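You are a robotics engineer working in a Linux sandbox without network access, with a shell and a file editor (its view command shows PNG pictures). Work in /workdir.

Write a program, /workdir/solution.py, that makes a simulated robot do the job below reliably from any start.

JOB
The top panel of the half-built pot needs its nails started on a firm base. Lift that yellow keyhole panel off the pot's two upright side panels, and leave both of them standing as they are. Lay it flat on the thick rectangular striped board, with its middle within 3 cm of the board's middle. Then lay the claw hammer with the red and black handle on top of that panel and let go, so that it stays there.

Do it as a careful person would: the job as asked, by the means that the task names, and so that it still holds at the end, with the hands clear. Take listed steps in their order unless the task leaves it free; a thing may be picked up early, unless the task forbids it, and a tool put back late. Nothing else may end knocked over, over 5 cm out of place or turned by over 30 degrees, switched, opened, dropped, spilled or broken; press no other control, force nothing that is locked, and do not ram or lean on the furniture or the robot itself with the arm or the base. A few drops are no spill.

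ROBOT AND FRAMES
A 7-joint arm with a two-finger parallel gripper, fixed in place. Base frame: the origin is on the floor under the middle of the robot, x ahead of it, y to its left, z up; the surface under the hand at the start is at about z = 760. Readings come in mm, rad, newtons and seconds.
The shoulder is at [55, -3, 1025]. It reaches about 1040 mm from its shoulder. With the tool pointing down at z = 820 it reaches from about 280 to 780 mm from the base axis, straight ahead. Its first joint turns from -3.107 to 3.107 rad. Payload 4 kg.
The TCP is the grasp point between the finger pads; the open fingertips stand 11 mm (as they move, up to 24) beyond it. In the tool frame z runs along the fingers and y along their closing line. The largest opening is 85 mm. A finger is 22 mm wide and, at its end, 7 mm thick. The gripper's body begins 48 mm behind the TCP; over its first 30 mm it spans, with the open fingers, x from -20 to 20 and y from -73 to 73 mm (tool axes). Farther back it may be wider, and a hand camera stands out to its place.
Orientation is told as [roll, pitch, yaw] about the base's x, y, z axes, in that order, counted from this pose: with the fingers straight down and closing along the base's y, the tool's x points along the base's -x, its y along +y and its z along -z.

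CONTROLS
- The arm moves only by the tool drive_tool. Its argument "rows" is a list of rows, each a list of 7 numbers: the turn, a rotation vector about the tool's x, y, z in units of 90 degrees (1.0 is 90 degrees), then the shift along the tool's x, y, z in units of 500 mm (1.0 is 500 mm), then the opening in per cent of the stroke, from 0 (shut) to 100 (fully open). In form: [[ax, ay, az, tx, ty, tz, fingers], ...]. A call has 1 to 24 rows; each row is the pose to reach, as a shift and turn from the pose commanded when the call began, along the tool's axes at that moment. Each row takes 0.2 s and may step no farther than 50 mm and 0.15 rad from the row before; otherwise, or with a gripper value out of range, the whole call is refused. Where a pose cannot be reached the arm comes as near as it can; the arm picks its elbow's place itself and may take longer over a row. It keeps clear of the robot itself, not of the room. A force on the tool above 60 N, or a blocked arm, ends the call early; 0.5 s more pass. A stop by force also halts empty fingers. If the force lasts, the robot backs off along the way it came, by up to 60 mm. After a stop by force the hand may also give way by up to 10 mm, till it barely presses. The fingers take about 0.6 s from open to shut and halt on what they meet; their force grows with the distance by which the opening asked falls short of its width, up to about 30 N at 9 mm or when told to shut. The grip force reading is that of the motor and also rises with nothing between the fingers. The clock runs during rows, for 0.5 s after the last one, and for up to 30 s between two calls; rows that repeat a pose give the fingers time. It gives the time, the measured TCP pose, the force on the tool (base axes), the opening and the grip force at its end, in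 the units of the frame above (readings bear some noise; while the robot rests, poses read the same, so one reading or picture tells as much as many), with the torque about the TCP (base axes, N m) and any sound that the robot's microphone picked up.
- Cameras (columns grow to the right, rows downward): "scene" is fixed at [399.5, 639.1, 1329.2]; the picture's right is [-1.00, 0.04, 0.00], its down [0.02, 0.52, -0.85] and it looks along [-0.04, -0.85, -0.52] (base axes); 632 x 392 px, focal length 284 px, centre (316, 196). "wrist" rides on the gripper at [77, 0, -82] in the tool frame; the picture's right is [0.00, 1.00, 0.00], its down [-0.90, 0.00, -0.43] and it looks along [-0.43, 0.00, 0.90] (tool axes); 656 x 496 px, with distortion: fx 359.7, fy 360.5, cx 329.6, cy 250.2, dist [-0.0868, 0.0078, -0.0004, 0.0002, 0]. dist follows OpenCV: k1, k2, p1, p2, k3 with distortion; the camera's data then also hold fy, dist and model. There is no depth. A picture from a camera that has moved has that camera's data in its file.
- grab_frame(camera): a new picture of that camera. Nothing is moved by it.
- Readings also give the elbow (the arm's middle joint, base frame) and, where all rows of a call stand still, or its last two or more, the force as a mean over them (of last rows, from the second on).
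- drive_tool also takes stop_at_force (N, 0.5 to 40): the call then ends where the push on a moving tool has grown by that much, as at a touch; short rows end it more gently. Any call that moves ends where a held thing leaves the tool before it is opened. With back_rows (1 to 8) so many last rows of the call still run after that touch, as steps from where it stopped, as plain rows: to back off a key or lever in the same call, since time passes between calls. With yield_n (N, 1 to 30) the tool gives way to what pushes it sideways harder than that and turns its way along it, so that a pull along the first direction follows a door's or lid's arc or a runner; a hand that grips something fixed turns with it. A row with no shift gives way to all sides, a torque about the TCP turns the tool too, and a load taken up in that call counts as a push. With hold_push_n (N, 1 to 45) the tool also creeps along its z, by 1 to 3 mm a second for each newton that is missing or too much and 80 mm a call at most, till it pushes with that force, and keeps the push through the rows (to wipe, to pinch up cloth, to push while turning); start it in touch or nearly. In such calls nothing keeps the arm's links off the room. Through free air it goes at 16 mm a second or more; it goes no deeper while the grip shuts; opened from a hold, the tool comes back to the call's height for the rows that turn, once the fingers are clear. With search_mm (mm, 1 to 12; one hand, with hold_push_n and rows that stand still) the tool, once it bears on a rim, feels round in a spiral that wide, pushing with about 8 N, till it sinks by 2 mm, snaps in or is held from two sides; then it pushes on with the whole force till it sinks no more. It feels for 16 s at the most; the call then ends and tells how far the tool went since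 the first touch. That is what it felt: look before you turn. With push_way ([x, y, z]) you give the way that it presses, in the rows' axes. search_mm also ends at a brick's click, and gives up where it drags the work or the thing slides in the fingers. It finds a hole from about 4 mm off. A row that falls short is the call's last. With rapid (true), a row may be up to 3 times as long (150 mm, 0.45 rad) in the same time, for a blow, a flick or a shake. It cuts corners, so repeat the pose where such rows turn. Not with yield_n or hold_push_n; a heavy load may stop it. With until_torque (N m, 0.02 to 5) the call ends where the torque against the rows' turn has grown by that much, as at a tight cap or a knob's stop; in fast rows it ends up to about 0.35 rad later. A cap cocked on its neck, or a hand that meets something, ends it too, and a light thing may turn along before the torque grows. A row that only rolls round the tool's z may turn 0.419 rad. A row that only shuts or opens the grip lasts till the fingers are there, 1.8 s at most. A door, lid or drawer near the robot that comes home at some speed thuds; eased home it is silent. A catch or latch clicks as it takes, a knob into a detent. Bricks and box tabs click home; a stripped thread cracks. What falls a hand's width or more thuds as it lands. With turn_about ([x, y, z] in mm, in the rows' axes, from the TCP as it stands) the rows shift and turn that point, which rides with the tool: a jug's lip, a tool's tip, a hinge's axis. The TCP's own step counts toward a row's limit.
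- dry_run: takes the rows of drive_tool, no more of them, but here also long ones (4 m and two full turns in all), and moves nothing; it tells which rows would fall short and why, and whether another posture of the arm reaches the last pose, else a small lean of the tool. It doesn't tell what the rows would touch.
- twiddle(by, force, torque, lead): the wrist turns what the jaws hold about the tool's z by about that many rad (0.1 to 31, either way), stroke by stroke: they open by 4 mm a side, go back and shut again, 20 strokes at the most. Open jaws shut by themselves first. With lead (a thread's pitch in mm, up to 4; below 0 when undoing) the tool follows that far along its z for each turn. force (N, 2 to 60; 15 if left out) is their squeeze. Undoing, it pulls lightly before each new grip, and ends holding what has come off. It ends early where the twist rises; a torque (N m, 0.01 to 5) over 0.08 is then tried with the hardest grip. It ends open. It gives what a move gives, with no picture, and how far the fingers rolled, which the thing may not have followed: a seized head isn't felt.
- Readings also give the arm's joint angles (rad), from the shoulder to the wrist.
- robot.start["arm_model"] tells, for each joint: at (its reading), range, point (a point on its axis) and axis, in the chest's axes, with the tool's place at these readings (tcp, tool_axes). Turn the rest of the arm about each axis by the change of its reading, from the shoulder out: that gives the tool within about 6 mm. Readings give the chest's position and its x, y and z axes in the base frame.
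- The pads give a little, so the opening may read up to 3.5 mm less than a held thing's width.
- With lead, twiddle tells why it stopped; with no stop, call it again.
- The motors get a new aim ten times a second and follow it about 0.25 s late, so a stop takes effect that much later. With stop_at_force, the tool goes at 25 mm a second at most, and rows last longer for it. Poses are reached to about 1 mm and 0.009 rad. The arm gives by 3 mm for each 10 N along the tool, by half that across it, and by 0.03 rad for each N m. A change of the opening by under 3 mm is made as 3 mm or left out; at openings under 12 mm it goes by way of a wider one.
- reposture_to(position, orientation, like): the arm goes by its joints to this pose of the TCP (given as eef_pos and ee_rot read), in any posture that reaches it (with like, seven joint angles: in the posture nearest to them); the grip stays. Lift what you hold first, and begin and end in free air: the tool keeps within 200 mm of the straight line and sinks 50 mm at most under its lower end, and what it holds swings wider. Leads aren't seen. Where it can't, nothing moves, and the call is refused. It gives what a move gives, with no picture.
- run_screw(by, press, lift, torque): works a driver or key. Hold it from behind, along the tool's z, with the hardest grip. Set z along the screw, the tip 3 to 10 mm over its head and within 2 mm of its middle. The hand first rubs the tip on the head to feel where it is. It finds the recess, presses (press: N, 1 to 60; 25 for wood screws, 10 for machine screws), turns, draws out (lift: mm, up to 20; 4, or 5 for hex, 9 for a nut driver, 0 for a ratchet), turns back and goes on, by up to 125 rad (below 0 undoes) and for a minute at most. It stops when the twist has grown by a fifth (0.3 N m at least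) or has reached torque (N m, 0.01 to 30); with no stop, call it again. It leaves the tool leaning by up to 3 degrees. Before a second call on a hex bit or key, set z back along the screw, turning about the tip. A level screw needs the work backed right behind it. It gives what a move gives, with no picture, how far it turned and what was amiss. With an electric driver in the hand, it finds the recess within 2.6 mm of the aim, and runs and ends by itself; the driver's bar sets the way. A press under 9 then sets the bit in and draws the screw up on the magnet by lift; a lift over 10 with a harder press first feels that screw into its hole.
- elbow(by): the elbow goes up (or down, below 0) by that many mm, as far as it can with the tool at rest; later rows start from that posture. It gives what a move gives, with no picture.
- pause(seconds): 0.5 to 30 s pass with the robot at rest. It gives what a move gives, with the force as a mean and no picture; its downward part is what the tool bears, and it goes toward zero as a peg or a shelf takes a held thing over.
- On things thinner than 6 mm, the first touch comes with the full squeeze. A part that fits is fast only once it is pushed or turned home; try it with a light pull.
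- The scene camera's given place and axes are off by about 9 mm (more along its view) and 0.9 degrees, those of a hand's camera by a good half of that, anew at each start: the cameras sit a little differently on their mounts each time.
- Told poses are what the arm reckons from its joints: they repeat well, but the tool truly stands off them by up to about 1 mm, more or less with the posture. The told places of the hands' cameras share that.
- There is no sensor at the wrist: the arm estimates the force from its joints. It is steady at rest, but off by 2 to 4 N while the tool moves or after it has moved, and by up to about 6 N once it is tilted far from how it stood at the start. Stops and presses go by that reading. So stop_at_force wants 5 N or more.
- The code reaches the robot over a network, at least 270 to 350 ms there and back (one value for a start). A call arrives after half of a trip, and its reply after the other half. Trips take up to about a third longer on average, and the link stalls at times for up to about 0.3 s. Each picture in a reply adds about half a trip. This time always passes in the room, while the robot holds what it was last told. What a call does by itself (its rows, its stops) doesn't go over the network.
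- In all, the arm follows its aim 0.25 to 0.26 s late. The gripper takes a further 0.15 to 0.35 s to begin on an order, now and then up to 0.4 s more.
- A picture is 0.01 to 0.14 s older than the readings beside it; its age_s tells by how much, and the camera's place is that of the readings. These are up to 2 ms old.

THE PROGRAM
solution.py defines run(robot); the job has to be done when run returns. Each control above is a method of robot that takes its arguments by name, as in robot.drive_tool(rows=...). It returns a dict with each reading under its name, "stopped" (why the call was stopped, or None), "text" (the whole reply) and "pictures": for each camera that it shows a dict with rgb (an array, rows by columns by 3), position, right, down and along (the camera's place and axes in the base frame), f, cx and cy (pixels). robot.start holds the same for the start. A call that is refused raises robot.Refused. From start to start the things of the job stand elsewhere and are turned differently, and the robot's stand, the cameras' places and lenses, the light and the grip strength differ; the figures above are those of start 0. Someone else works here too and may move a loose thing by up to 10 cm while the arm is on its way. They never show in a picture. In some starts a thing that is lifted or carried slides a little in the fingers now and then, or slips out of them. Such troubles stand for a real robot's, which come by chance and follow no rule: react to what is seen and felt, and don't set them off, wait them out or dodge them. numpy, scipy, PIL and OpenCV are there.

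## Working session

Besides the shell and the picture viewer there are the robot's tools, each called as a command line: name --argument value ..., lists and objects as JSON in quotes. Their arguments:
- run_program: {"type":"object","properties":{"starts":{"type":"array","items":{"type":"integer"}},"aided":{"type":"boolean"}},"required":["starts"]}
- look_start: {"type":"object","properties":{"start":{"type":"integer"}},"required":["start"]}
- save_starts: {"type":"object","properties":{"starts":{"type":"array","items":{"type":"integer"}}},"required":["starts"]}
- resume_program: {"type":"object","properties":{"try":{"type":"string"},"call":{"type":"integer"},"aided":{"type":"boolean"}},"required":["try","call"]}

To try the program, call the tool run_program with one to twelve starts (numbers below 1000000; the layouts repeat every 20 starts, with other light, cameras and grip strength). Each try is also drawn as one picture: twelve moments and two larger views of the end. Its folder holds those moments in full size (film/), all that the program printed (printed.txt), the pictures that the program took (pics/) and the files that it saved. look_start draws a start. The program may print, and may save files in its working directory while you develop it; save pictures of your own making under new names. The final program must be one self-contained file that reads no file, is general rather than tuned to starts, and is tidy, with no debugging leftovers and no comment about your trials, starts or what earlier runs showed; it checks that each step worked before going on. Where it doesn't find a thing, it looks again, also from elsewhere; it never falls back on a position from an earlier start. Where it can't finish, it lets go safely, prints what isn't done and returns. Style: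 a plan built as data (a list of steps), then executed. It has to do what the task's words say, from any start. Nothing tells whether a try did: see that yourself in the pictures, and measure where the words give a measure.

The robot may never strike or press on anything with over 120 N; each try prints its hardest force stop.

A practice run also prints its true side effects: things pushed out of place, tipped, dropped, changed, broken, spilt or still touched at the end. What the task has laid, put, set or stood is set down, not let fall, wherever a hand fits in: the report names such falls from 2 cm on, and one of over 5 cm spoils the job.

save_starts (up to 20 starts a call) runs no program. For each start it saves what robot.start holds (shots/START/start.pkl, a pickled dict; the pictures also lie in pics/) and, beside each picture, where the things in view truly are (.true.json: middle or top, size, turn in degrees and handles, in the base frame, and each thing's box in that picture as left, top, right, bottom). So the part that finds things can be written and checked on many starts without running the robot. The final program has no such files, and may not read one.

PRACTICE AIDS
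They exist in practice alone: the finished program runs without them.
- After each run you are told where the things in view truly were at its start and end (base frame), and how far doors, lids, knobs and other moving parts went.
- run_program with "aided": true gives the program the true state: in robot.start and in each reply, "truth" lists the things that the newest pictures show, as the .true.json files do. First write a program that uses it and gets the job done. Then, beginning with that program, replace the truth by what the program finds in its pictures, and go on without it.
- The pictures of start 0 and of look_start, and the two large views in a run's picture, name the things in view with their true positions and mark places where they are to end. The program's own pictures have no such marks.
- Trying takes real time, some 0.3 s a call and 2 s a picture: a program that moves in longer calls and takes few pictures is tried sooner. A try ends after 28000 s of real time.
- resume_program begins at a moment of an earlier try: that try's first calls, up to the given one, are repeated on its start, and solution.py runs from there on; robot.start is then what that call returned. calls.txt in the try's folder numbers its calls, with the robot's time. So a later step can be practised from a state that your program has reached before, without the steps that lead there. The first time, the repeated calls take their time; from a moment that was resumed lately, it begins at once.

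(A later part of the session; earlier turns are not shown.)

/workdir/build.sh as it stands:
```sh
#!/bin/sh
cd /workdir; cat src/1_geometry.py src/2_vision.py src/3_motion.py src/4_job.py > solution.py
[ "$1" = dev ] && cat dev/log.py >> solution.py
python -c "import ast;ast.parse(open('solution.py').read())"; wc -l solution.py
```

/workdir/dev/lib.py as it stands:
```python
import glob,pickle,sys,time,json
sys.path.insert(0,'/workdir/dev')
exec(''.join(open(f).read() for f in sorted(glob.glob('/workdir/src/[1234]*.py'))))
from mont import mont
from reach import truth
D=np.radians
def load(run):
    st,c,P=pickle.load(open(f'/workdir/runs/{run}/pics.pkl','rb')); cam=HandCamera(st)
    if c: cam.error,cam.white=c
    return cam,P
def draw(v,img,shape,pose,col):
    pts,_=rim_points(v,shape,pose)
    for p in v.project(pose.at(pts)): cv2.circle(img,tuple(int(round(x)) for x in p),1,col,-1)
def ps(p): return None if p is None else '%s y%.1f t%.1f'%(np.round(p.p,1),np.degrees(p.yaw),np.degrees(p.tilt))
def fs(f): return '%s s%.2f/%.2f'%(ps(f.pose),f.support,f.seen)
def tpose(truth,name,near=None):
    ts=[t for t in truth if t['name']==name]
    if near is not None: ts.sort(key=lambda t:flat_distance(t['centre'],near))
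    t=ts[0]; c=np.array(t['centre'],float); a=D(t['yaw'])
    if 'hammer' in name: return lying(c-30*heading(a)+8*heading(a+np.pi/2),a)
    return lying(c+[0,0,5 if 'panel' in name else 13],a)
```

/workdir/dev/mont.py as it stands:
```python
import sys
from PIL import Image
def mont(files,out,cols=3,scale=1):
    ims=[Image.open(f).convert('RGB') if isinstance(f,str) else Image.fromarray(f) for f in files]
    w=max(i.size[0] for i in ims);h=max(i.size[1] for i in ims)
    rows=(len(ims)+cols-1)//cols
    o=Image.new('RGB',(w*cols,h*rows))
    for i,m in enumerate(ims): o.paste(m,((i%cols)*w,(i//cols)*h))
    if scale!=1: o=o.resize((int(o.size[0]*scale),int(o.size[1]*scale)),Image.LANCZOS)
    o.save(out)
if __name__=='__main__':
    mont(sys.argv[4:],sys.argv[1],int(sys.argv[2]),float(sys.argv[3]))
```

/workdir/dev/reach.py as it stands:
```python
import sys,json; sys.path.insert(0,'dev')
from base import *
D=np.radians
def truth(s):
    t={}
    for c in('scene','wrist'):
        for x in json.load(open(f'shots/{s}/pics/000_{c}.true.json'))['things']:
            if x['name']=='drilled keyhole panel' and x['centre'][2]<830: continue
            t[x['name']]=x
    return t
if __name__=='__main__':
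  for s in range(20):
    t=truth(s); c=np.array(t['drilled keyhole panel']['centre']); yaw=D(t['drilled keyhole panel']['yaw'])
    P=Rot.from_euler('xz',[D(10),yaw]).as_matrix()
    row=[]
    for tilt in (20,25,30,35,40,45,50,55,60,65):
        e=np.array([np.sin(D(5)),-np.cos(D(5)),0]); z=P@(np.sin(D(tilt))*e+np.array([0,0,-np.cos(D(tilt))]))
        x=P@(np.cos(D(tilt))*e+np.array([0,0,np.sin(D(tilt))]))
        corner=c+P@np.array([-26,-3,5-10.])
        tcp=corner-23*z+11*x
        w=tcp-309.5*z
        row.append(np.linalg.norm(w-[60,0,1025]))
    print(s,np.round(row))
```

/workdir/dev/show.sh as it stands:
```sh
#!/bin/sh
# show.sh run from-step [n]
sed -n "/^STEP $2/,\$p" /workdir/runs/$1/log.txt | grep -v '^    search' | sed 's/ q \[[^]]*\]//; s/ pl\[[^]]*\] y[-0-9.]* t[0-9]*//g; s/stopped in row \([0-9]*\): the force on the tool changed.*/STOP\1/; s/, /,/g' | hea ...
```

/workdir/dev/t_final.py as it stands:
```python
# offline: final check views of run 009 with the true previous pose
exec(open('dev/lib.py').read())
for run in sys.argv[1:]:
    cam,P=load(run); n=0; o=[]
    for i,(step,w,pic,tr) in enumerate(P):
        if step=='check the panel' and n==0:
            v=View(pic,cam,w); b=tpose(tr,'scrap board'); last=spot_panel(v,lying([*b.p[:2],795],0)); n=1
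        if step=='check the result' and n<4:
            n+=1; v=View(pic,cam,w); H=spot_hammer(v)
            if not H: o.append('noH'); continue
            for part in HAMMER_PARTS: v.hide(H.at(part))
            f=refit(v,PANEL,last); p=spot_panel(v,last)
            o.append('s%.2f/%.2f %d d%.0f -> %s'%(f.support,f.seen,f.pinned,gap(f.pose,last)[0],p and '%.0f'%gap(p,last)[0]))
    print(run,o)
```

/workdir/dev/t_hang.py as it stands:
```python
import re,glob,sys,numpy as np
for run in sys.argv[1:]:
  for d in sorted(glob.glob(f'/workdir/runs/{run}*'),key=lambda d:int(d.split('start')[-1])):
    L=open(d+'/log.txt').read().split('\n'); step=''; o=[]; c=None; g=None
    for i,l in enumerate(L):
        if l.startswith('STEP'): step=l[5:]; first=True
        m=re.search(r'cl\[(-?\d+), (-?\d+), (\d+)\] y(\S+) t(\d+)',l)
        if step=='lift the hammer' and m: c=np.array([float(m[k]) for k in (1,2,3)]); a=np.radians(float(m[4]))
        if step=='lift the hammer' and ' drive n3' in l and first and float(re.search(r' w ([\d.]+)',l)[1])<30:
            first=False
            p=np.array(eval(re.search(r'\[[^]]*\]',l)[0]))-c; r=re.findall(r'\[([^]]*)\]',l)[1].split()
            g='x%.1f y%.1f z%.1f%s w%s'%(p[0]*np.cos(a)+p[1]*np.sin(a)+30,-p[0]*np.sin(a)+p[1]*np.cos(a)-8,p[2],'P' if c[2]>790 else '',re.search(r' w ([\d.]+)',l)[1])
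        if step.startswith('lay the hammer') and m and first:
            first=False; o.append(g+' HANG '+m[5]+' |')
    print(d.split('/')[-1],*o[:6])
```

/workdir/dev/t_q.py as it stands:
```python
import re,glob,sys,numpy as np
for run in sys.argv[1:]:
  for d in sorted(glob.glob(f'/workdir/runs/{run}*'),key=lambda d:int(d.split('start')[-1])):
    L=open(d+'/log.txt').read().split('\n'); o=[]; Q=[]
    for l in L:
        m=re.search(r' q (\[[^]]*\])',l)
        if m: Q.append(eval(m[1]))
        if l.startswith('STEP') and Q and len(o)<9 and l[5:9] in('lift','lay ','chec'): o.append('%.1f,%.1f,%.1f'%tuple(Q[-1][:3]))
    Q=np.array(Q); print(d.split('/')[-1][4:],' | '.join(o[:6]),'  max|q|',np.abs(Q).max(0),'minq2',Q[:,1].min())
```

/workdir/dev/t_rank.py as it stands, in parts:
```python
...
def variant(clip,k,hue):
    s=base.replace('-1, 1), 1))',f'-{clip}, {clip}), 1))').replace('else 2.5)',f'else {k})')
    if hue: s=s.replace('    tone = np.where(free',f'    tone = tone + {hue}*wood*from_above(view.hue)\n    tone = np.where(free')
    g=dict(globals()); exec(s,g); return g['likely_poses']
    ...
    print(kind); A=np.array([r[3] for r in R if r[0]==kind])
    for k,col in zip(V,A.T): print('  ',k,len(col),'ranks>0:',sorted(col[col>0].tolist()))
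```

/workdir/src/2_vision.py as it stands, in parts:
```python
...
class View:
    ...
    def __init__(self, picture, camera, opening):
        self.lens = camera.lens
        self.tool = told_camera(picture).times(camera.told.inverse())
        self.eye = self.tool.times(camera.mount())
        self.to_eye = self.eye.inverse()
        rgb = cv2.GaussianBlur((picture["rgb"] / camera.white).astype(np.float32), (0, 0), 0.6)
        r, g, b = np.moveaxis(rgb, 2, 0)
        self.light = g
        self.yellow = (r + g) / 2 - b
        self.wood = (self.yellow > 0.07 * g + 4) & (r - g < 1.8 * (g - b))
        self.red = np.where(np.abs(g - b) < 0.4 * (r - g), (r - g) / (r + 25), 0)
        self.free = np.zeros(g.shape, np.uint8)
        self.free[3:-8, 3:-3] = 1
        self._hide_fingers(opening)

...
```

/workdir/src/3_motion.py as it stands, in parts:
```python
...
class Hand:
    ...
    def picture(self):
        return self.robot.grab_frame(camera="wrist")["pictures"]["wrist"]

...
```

View /tmp/m.png

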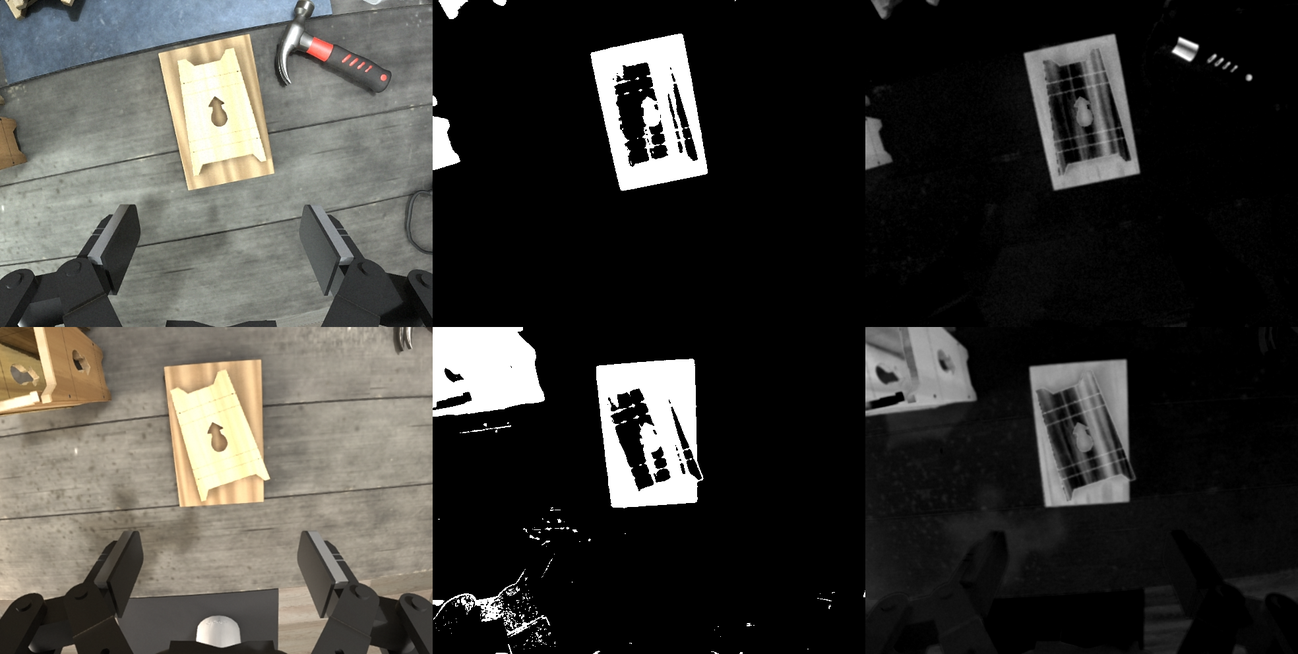

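```bash
cd /workdir && python - <<'EOF'
def rep(a,b):
    global s
    assert s.count(a)==1,(s.count(a),a)
    s=s.replace(a,b)
p='src/2_vision.py'; s=open(p).read()
rep('''        self.wood = (self.yellow > 0.07 * g + 4) & (r - g < 1.8 * (g - b))
''','''        overexposed = picture["rgb"][..., :2].min(2) > 232
        self.wood = (self.yellow > 0.07 * g + 4) & (r - g < 1.8 * (g - b)) | overexposed
''')
rep('-1, 1), 1))','-0.5, 0.5), 1))')
open(p,'w').write(s)
EOF
sed -i "s/base.replace('-1, 1), 1))'/base.replace('-0.5, 0.5), 1))'/; s/^    for k,col in zip(V,A.T)/    print([r[1:3] for r in R if r[0]==kind and r[3][1]>7])\n&/" dev/t_rank.py; python dev/t_rank.py; python dev/t_final.py 009_start{6,7,8,9,14,16,17,18,19} 008_start{2,3}
```

```text
pot
[]
   (1, 2.5, 0) 33 ranks>0: []
   (0.5, 2.5, 0) 33 ranks>0: []
   (0.3, 2.5, 0) 33 ranks>0: []
   (0.15, 2.5, 0) 33 ranks>0: []
check the panel
[]
   (1, 2.5, 0) 18 ranks>0: []
   (0.5, 2.5, 0) 18 ranks>0: []
   (0.3, 2.5, 0) 18 ranks>0: []
   (0.15, 2.5, 0) 18 ranks>0: []
check the result
[]
   (1, 2.5, 0) 15 ranks>0: [1, 1, 1, 2, 3, 4, 6, 7, 8, 8, 8]
   (0.5, 2.5, 0) 15 ranks>0: [1, 1, 2, 3, 4, 4]
   (0.3, 2.5, 0) 15 ranks>0: [1, 1, 1, 1, 4, 7, 99]
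   (0.15, 2.5, 0) 15 ranks>0: [1, 1, 1, 1, 1, 1, 1, 2, 2, 2, 6]
009_start6 ['s1.00/0.47 1 d1 -> 1', 's0.98/0.46 0 d1 -> 1', 's0.98/0.45 0 d0 -> 0']
009_start7 ['s1.00/0.45 0 d0 -> 0', 's1.00/0.45 0 d1 -> 1', 's0.98/0.45 0 d1 -> 1']
009_start8 ['s1.00/0.46 0 d1 -> 1', 's1.00/0.45 0 d1 -> 1', 's1.00/0.46 0 d3 -> 3']
009_start9 ['s1.00/0.45 0 d2 -> 2', 's1.00/0.45 0 d2 -> 2', 's1.00/0.46 0 d2 -> 2']
009_start14 ['s1.00/0.45 0 d1 -> 1', 's1.00/0.45 0 d1 -> 1', 's1.00/0.45 0 d1 -> 1']
009_start16 ['s1.00/0.45 1 d3 -> 3', 's1.00/0.43 0 d3 -> 3', 's1.00/0.43 0 d3 -> 3']
009_start17 ['s1.00/0.47 1 d1 -> 1', 's1.00/0.46 0 d1 -> 1', 's1.00/0.46 0 d3 -> 3']
009_start18 ['s1.00/0.45 0 d1 -> 1', 's1.00/0.45 0 d1 -> 1', 's1.00/0.46 0 d2 -> 2']
009_start19 ['s1.00/0.46 0 d1 -> 1', 's1.00/0.45 0 d1 -> 1', 's1.00/0.45 0 d1 -> 1']
008_start2 ['s0.98/0.45 0 d1 -> 1', 's0.98/0.43 0 d1 -> 1', 's0.98/0.50 1 d1 -> 1']
008_start3 ['s1.00/0.48 1 d1 -> 1', 's1.00/0.46 1 d0 -> 0', 's1.00/0.46 1 d1 -> 1']
```

```bash
cd /workdir && ./build.sh dev
```

```text
1108 solution.py
```

run_program --starts '[9,10,11,15,19,12]' --aided true

```text
start 9: the program ran to its end; ended at 162 s after 70 calls; force stops 0; side effects: none; picture: runs/011_start9/film.png
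truly, at the start (base frame, mm): drilled keyhole panel middle [862.0, -127.0, 836.0], turned 38.0 degrees; scrap board middle [485.0, 16.0, 772.0], turned 80.0 degrees; claw hammer middle [643.0, -188.0, 773.0], turned -123.0 degrees; plain panel middle [891.0, -96.0, 798.0], turned 123.0 degrees; plain panel middle [826.0, -147.0, 798.0], turned 133.0 degrees
truly, at the end (base frame, mm): drilled keyhole panel middle [486.0, 13.0, 790.0], turned 110.0 degrees; scrap board middle [485.0, 16.0, 772.0], turned 80.0 degrees; claw hammer middle [500.0, 11.0, 807.0], turned 20.0 degrees; plain panel middle [891.0, -96.0, 798.0], turned 123.0 degrees; plain panel middle [826.0, -147.0, 798.0], turned 133.0 degrees; tool drawer middle [455.0, 130.0, 636.0], slid to 0.0 (shut 0.0, open 300.0); wooden pot middle [622.0, 353.0, 841.0], turned -88.0 degrees
truly, parts that move: tool drawer slides from 0 (shut) to 300 (open) mm: 0 at the start, 0 to 0 on the way, 0 at the end; drill chuck turns from 0 (shut) to 360 (open) degrees: -0 at the start, -0 to -0 on the way, -0 at the end; drill trigger slides from 0 (shut) to 8 (open) mm: -0 at the start, -0 to -0 on the way, -0 at the end
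Done: the panel lies on the board and the hammer on the panel.

start 10: the program ran to its end; ended at 167 s after 70 calls; force stops 0; side effects: none; picture: runs/011_start10/film.png
truly, at the start (base frame, mm): drilled keyhole panel middle [862.0, -327.0, 836.0], turned 38.0 degrees; scrap board middle [532.0, -119.0, 772.0], turned 116.0 degrees; claw hammer middle [643.0, -388.0, 773.0], turned -123.0 degrees; plain panel middle [891.0, -296.0, 798.0], turned 123.0 degrees; plain panel middle [826.0, -347.0, 798.0], turned 133.0 degrees; wooden pot middle [622.0, 153.0, 841.0], turned -88.0 degrees; wooden pot middle [723.0, 168.0, 842.0], turned -89.0 degrees
truly, at the end (base frame, mm): drilled keyhole panel middle [533.0, -119.0, 790.0], turned 117.0 degrees; scrap board middle [532.0, -119.0, 772.0], turned 116.0 degrees; claw hammer middle [548.0, -121.0, 807.0], turned 25.0 degrees; plain panel middle [891.0, -296.0, 798.0], turned 123.0 degrees; plain panel middle [826.0, -347.0, 798.0], turned 133.0 degrees; wooden pot middle [622.0, 153.0, 841.0], turned -88.0 degrees; wooden pot middle [723.0, 168.0, 842.0], turned -89.0 degrees
truly, parts that move: drill trigger slides from 0 (shut) to 8 (open) mm: -0 at the start, -0 to -0 on the way, -0 at the end
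Done: the panel lies on the board and the hammer on the panel.

start 11: the program ran to its end; ended at 165 s after 68 calls; force stops 0; side effects: none; picture: runs/011_start11/film.png
truly, at the start (base frame, mm): drilled keyhole panel middle [812.0, -227.0, 836.0], turned 38.0 degrees; scrap board middle [546.0, 84.0, 772.0], turned -79.0 degrees; claw hammer middle [593.0, -288.0, 773.0], turned -123.0 degrees; plain panel middle [841.0, -196.0, 798.0], turned 123.0 degrees; plain panel middle [776.0, -247.0, 798.0], turned 133.0 degrees; drill trigger middle [399.0, -529.0, 785.0], slid to -0.0 (shut 0.0, open 8.0); electric drill middle [410.0, -522.0, 784.0], turned -8.0 degrees; drill chuck middle [500.0, -594.0, 791.0], turned to -0.0 degrees (shut 0.0, open 360.0)
truly, at the end (base frame, mm): drilled keyhole panel middle [544.0, 82.0, 790.0], turned 102.0 degrees; scrap board middle [546.0, 84.0, 772.0], turned -79.0 degrees; claw hammer middle [556.0, 78.0, 807.0], turned 11.0 degrees; plain panel middle [841.0, -196.0, 798.0], turned 123.0 degrees; plain panel middle [776.0, -247.0, 798.0], turned 133.0 degrees; wooden pot middle [572.0, 253.0, 841.0], turned -88.0 degrees; wooden pot middle [673.0, 268.0, 842.0], turned -89.0 degrees; wooden pot middle [664.0, 372.0, 841.0], turned -88.0 degrees; drilled keyhole panel middle [821.0, 61.0, 799.0], turned -118.0 degrees; wooden pot middle [810.0, 264.0, 841.0], turned -86.0 degrees; drilled keyhole panel middle [843.0, 88.0, 793.0], turned -109.0 degrees; rubber mat middle [828.0, -43.0, 761.0], turned -90.0 degrees; drilled keyhole panel middle [864.0, 89.0, 783.0], turned -111.0 degrees
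truly, parts that move: drill trigger slides from 0 (shut) to 8 (open) mm: -0 at the start, -0 to -0 on the way, -0 at the end; drill chuck turns from 0 (shut) to 360 (open) degrees: -0 at the start, -0 to -0 on the way, -0 at the end
Done: the panel lies on the board and the hammer on the panel.

start 15: the program ran to its end; ended at 211 s after 83 calls; force stops 0; side effects: none; picture: runs/011_start15/film.png
truly, at the start (base frame, mm): drilled keyhole panel middle [812.0, -177.0, 836.0], turned 38.0 degrees; scrap board middle [540.0, 22.0, 772.0], turned 27.0 degrees; claw hammer middle [593.0, -238.0, 773.0], turned -123.0 degrees; plain panel middle [841.0, -146.0, 798.0], turned 123.0 degrees; plain panel middle [776.0, -197.0, 798.0], turned 133.0 degrees; drill trigger middle [399.0, -479.0, 785.0], slid to -0.0 (shut 0.0, open 8.0); electric drill middle [410.0, -472.0, 784.0], turned -8.0 degrees; drill chuck middle [500.0, -544.0, 791.0], turned to -0.0 degrees (shut 0.0, open 360.0)
truly, at the end (base frame, mm): drilled keyhole panel middle [542.0, 22.0, 790.0], turned -152.0 degrees; scrap board middle [540.0, 22.0, 772.0], turned 27.0 degrees; claw hammer middle [541.0, 36.0, 807.0], turned 118.0 degrees; plain panel middle [841.0, -146.0, 798.0], turned 123.0 degrees; plain panel middle [776.0, -197.0, 798.0], turned 133.0 degrees; wooden pot middle [572.0, 303.0, 841.0], turned -88.0 degrees; wooden pot middle [673.0, 318.0, 842.0], turned -89.0 degrees; drilled keyhole panel middle [821.0, 111.0, 799.0], turned -118.0 degrees; rubber mat middle [828.0, 7.0, 761.0], turned -90.0 degrees
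truly, parts that move: drill trigger slides from 0 (shut) to 8 (open) mm: -0 at the start, -0 to -0 on the way, -0 at the end; drill chuck turns from 0 (shut) to 360 (open) degrees: -0 at the start, -0 to -0 on the way, -0 at the end; pliers handle turns from 0 (shut) to 30 (open) degrees: 0 at the start, 0 to 0 on the way, 0 at the end
Done: the panel lies on the board and the hammer on the panel.

start 19: the program ran to its end; ended at 163 s after 68 calls; force stops 0; side effects: none; picture: runs/011_start19/film.png
truly, at the start (base frame, mm): drilled keyhole panel middle [626.0, -593.0, 836.0], turned -7.0 degrees; scrap board middle [651.0, -198.0, 772.0], turned 36.0 degrees; claw hammer middle [427.0, -481.0, 773.0], turned -168.0 degrees; plain panel middle [668.0, -592.0, 798.0], turned 78.0 degrees; plain panel middle [586.0, -581.0, 798.0], turned 88.0 degrees
truly, at the end (base frame, mm): drilled keyhole panel middle [650.0, -200.0, 790.0], turned 36.0 degrees; scrap board middle [651.0, -198.0, 772.0], turned 36.0 degrees; claw hammer middle [651.0, -214.0, 807.0], turned -55.0 degrees; plain panel middle [668.0, -592.0, 798.0], turned 78.0 degrees; plain panel middle [586.0, -581.0, 798.0], turned 88.0 degrees; wooden pot middle [796.0, -84.0, 841.0], turned -133.0 degrees; wooden pot middle [878.0, -145.0, 842.0], turned -134.0 degrees; tool drawer middle [520.0, -124.0, 636.0], slid to 0.0 (shut 0.0, open 300.0); drilled keyhole panel middle [836.0, -396.0, 799.0], turned -163.0 degrees; wooden pot middle [945.0, -65.0, 841.0], turned -133.0 degrees; drilled keyhole panel middle [870.0, -392.0, 793.0], turned -154.0 degrees; rubber mat middle [767.0, -475.0, 761.0], turned -135.0 degrees; wooden pot middle [972.0, -244.0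, 841.0], turned -131.0 degrees; drilled keyhole panel middle [904.0, -362.0, 781.0], turned -122.0 degrees
truly, parts that move: tool drawer slides from 0 (shut) to 300 (open) mm: 0 at the start, 0 to 0 on the way, 0 at the end; drill trigger slides from 0 (shut) to 8 (open) mm: -0 at the start, -0 to -0 on the way, -0 at the end
Done: the panel lies on the board and the hammer on the panel.

start 12: the program ran to its end; ended at 207 s after 87 calls; force stops 0; side effects: none; picture: runs/011_start12/film.png
truly, at the start (base frame, mm): drilled keyhole panel middle [379.0, -841.0, 836.0], turned -7.0 degrees; scrap board middle [280.0, -440.0, 772.0], turned -60.0 degrees; claw hammer middle [180.0, -729.0, 773.0], turned -168.0 degrees; plain panel middle [421.0, -839.0, 798.0], turned 78.0 degrees; plain panel middle [339.0, -829.0, 798.0], turned 88.0 degrees; drill trigger middle [-127.0, -762.0, 785.0], slid to -0.0 (shut 0.0, open 8.0); electric drill middle [-114.0, -765.0, 784.0], turned -53.0 degrees
truly, at the end (base frame, mm): drilled keyhole panel middle [280.0, -439.0, 790.0], turned 121.0 degrees; scrap board middle [280.0, -440.0, 772.0], turned -60.0 degrees; claw hammer middle [294.0, -441.0, 807.0], turned 28.0 degrees; plain panel middle [421.0, -839.0, 798.0], turned 78.0 degrees; plain panel middle [339.0, -829.0, 798.0], turned 88.0 degrees; wooden pot middle [548.0, -332.0, 841.0], turned -133.0 degrees; tool drawer middle [272.0, -371.0, 636.0], slid to 0.0 (shut 0.0, open 300.0); wooden pot middle [630.0, -392.0, 842.0], turned -134.0 degrees
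truly, parts that move: drill trigger slides from 0 (shut) to 8 (open) mm: -0 at the start, -0 to -0 on the way, -0 at the end; drill chuck turns from 0 (shut) to 360 (open) degrees: -0 at the start, -0 to -0 on the way, -0 at the end; tool drawer slides from 0 (shut) to 300 (open) mm: 0 at the start, 0 to 0 on the way, 0 at the end
Done: the panel lies on the board and the hammer on the panel.
```

```bash
cd /workdir && python dev/t_hang.py 011; python dev/sum.py 011; python dev/t_q.py 011 | cut -c1-150; for s in 15 12; do dev/show.sh 011_start$s "lift the hammer" 200 | sed 's/ dr\[[^]]*\] y[-0-9.]* t[0-9]*//g' | cut -c1-140 | sed -n '6,34p'; done
```

```text
011_start9 x-22.3 y1.5 z14.5 w22.4 HANG 10 |
011_start10 x-21.3 y0.3 z14.3 w22.4 HANG 3 |
011_start11 x-22.5 y2.6 z12.9 w22.4 HANG 3 |
011_start12 x-22.9 y-3.7 z17.1 w22.3 HANG 7 |
011_start15 x-21.9 y-0.6 z14.8 w22.2 HANG 9 |
011_start19 x-23.3 y0.6 z13.9 w22.5 HANG 5 |
011_start9 15 pics; hang 10
011_start10 15 pics; hang 3
011_start11 15 pics; hang 3
011_start12 21 pics; hang 7
011_start15 18 pics; calib 0.84 [; hang 9
011_start19 15 pics; hang 5
start9 -0.5,-0.1,-0.5 | -0.1,1.1,-0.2 | -0.7,0.6,-0.6 | -0.6,0.4,-0.4 | -0.2,0.9,0.0 | -0.4,0.5,-0.6   max|q| [1.5 1.2 1.6 2.4 0.7 1.5 1.9] minq2 -0.1
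start10 -0.6,0.1,-0.4 | -0.3,1.1,-0.0 | -1.4,1.1,-1.1 | -0.7,0.6,-0.2 | -0.5,1.2,0.1 | -0.6,0.6,-0.4   max|q| [1.6 1.3 1.5 2.  0.7 1.8 1.6] minq2 0.1
start11 -0.2,0.2,-0.4 | -0.3,1.2,-0.0 | -0.2,0.5,-0.3 | -0.6,0.4,-0.3 | -0.4,0.9,0.1 | -0.1,0.6,-0.4   max|q| [0.9 1.2 0.6 2.1 0.4 1.6 1.7] minq2 0.1
start12 -1.3,0.1,-0.3 | -1.1,1.2,0.1 | -2.0,1.4,-1.3 | -1.4,0.7,-0.0 | -1.3,1.2,0.3 | -1.4,0.8,-0.5   max|q| [2.6 1.5 1.4 1.9 0.4 1.7 1.7] minq2 -0.0
start15 -0.6,0.1,-0.7 | -0.3,1.1,-0.3 | -0.6,1.2,-1.1 | -0.5,0.3,-0.2 | -0.2,0.8,0.2 | -0.5,0.8,-0.8   max|q| [1.5 1.2 1.2 2.  0.7 1.7 1.7] minq2 0.0
start19 -0.6,0.4,-0.4 | -0.6,1.1,0.2 | 0.3,0.8,0.6 | -1.0,0.4,-0.2 | -0.8,0.9,0.3 | -0.4,0.8,-0.2   max|q| [1.  1.2 0.7 1.9 0.7 1.5 2. ] minq2 0.1
  #52 drive n6 t133 10.0 [596.3,-245.6,831.3] [ 0.   -0.    0.99] F [-0.6,0.8,-0.5] M [-0.04,-0.11,0.22] w 60.1  
  #53 pic13 sc[540,22,772] y27.0 t0 cl[593,-238,773] y-123.0 t3
    spot_hammer [ 614.8 -217.5  773. ] y-123.7 t0.0
  #54 drive n3 t136  [596.5,-246.1,831.8] [ 0.   -0.    0.99] F [-0.7,0.8,-0.5] M [-0.07,-0.13,0.21] w 42.1  
  #55 drive n10 t139 10.0 [623.5,-205.8,821.2] [ 0.   -0.    0.99] F [-0.2,0.0,-1.5] M [0.11,-0.08,0.08] w 42.1  
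  #56 drive n24 t144 6.0 [621.7,-206.0,790.8] [0.   0.01 0.98] F [-0.7,-1.6,-1.9] M [0.34,-0.07,0.22] w 42.1  
  #57 drive n3 t146 6.0 [621.9,-205.9,787.0] [0.   0.01 0.98] F [-1.3,-0.8,-1.2] M [0.21,-0.13,0.16] w 42.1  
  #58 drive n3 t148  [621.9,-205.9,787.1] [0.   0.01 0.98] F [-1.3,-0.7,-1.3] M [0.19,-0.13,0.11] w 32.0  
  #59 drive n8 t150 8.0 [626.8,-199.4,787.3] [0.   0.01 0.98] F [-2.0,-1.7,-0.8] M [-0.01,-0.28,0.03] w 32.0  
  #60 drive n3 t152  [627.5,-198.5,787.8] [0.   0.01 0.98] F [-1.1,-0.2,0.0] M [-0.09,-0.25,-0.02] w 22.2  
  #61 drive n7 t154  [627.0,-198.3,806.9] [0.   0.   0.98] F [-1.3,0.7,-6.1] M [-0.07,-0.21,-0.11] w 22.2  
  #62 drive n7 t157  [627.3,-197.9,905.6] [0.   0.   0.98] F [-0.6,-0.2,-6.0] M [0.01,-0.13,-0.16] w 22.2  
STEP lay the hammer on the panel
  #63 drive n24 t162  [582.7,-157.7,905.6] [0.   0.01 2.74] F [-0.6,0.8,-6.3] M [0.08,-0.24,-0.05] w 22.2  
  #64 drive n24 t168  [499.8,-83.1,906.7] [ 0.    0.01 -1.2 ] F [0.9,0.2,-4.9] M [0.23,0.0,0.02] w 22.2  
  #65 drive n20 t173  [470.2,-57.0,906.3] [ 0.    0.01 -1.09] F [-0.2,-0.4,-4.0] M [0.27,0.02,0.0] w 22.2  
  #66 pic14 sc[540,22,772] y27.0 t0 cl[456,-13,893] y116.0 t9
    refit [539.8  23.8 794.7] y-152.1 t0.2 s0.99/1.00
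    spot_panel [539.8  23.8 794.7] y-152.1 t0.2
  #67 drive n7 t176  [555.3,-6.7,905.1] [ 0.    0.01 -1.08] F [-1.3,0.1,-4.1] M [0.04,-0.25,0.06] w 22.2  
  #68 drive n15 t180 10.0 [556.1,-7.6,832.3] [ 0.    0.   -1.08] F [-1.9,1.0,-1.1] M [0.09,-0.29,0.15] w 22.2  
  #69 drive n24 t183 5.0 [555.9,-8.1,824.4] [ 0.    0.   -1.08] F [-0.7,0.2,-3.2] M [0.12,-0.08,0.11] w 22.6 STOP9
  #70 drive n3 t185  [555.9,-8.1,824.4] [ 0.    0.   -1.08] F [-0.9,0.1,-0.8] M [0.12,-0.09,0.13] w 33.9  
  #71 drive n8 t187  [555.8,-7.1,859.5] [ 0.    0.   -1.08] F [-1.0,-0.7,-2.5] M [0.18,-0.13,-0.11] w 33.9  
STEP check the result
  #72 drive n9 t190  [556.0,-7.1,980.3] [ 0.    0.   -1.08] F [0.1,-1.0,-2.9] M [0.31,-0.05,-0.02] w 33.9  
  #73 drive n3 t192  [555.9,-7.1,979.8] [ 0.    0.   -1.08] F [0.2,-0.9,-2.9] M [0.31,-0.04,-0.02] w 85.0  
  #74 drive n3 t193  [556.7,-7.3,1009.8] [ 0.    0.   -1.08] F [-0.7,1.5,-1.3] M [-0.2,-0.09,-0.2] w 85.0  
  #75 repos n0 t195  [557.1,-7.4,1009.6] [ 0.    0.   -1.08] F [-0.7,0.0,-1.0] M [0.13,-0.21,-0.02] w 85.0  
  #59 drive n6 t141 10.0 [175.2,-733.2,834.1] [-0.14  0.    0.2 ] F [1.0,-0.5,-0.4] M [0.2,0.08,-0.09] w 60.5  
  #60 pic16 sc[280,-440,772] y-60.0 t0 cl[180,-729,773] y-168.0 t3
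    spot_hammer [ 209.8 -729.   773. ] y-168.5 t0.0
  #61 drive n3 t144  [174.9,-733.3,834.5] [-0.14  0.    0.2 ] F [1.0,-0.5,-0.5] M [0.19,0.08,-0.07] w 42.3  
  #62 drive n11 t147 10.0 [223.0,-724.0,824.4] [-0.14  0.    0.2 ] F [-0.7,-0.7,-0.9] M [0.24,-0.08,0.2] w 42.3  
  #63 drive n24 t152 6.0 [223.0,-723.9,793.2] [-0.14  0.    0.2 ] F [-0.2,-0.8,0.5] M [0.18,-0.06,0.25] w 42.3  
  #64 drive n3 t154 6.0 [223.0,-724.0,788.7] [-0.14  0.    0.2 ] F [-0.7,-0.1,-0.5] M [0.06,-0.14,0.21] w 42.3  
  #65 drive n3 t155  [223.0,-724.0,788.9] [-0.14  0.    0.2 ] F [-0.8,-0.1,-0.4] M [0.06,-0.14,0.22] w 32.4  
  #66 drive n8 t158 8.0 [231.9,-722.0,789.6] [-0.14  0.    0.2 ] F [-2.9,-0.7,-0.5] M [-0.01,-0.1,0.1] w 32.4  
  #67 drive n3 t160  [232.6,-722.2,790.1] [-0.14 -0.    0.2 ] F [0.0,-1.9,-0.3] M [0.23,-0.03,0.13] w 22.3  
  #68 drive n7 t162  [232.7,-721.6,809.3] [-0.14  0.    0.2 ] F [-0.3,-0.6,-4.3] M [0.14,-0.03,0.08] w 22.3  
  #69 drive n7 t164  [232.4,-722.4,904.2] [-0.14  0.    0.2 ] F [0.3,-0.3,-4.6] M [0.06,0.14,-0.04] w 22.3  
STEP lay the hammer on the panel
  #70 drive n24 t170  [222.5,-588.4,909.6] [-0.14 -0.    2.19] F [0.0,-0.5,-4.4] M [0.11,0.01,0.0] w 22.3  
  #71 drive n24 t175  [209.3,-399.5,914.7] [-0.14 -0.   -2.61] F [-0.9,-0.9,-4.5] M [0.18,-0.11,-0.02] w 22.3  
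  #72 drive n8 t178  [208.2,-386.9,914.9] [-0.14 -0.   -2.61] F [-0.8,0.1,-4.6] M [0.16,-0.05,-0.09] w 22.3  
  #73 pic17 sc[280,-440,772] y-60.0 t0 cl[250,-369,901] y29.0 t7
    refit [ 280.1 -438.7  794.5] y120.5 t0.6 s0.95/0.98
    spot_panel [ 280.1 -438.7  794.5] y120.5 t0.6
  #74 drive n7 t180  [251.4,-457.7,904.6] [-0.14 -0.   -2.6 ] F [1.0,0.3,-3.6] M [-0.03,0.13,0.14] w 22.3  
  #75 drive n15 t184 10.0 [250.6,-458.8,834.1] [-0.14  0.   -2.61] F [-0.8,0.0,-3.8] M [0.09,-0.13,0.0] w 22.3  
  #76 drive n24 t186 5.0 [250.5,-459.1,828.8] [-0.14  0.   -2.61] F [-0.2,0.2,-2.3] M [0.13,-0.04,-0.02] w 22.3 STOP7
  #77 drive n3 t188  [250.5,-459.1,828.9] [-0.14  0.   -2.61] F [-0.4,0.5,-0.1] M [0.07,-0.04,0.0] w 33.6  
  #78 drive n8 t191  [251.1,-458.6,864.0] [-0.14  0.   -2.61] F [-0.2,-1.0,-1.8] M [0.28,0.14,0.02] w 33.6  
STEP check the result
  #79 drive n9 t193  [250.3,-458.6,980.1] [-0.14  0.   -2.61] F [-0.7,-0.4,-0.7] M [0.21,-0.04,0.01] w 33.6  
  #80 drive n3 t195  [250.2,-458.5,979.8] [-0.14  0.   -2.61] F [-0.7,-0.4,-0.6] M [0.2,-0.04,0.0] w 84.9  
  #81 drive n24 t201  [241.9,-378.1,1037.8] [0.   0.3  2.01] F [-0.2,-0.8,-0.7] M [0.29,-0.02,-0.01] w 84.9  
  #82 drive n4 t203  [242.6,-375.5,1039.2] [0.   0.3  2.01] F [0.0,-0.7,-0.9] M [0.28,-0.01,0.01] w 84.9  
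```

```bash
cd /workdir && python - <<'EOF'
exec(open('dev/lib.py').read())
ims=[]
for s in (9,10,11,15,19,12):
    cam,P=load(f'011_start{s}')
    i=[k for k,p in enumerate(P) if p[0].startswith('lay the hammer')][0]; ims.append(P[i][2]['rgb'])
mont(ims,'/tmp/m.png',3,0.66)
EOF
```

```text
(no output)
```

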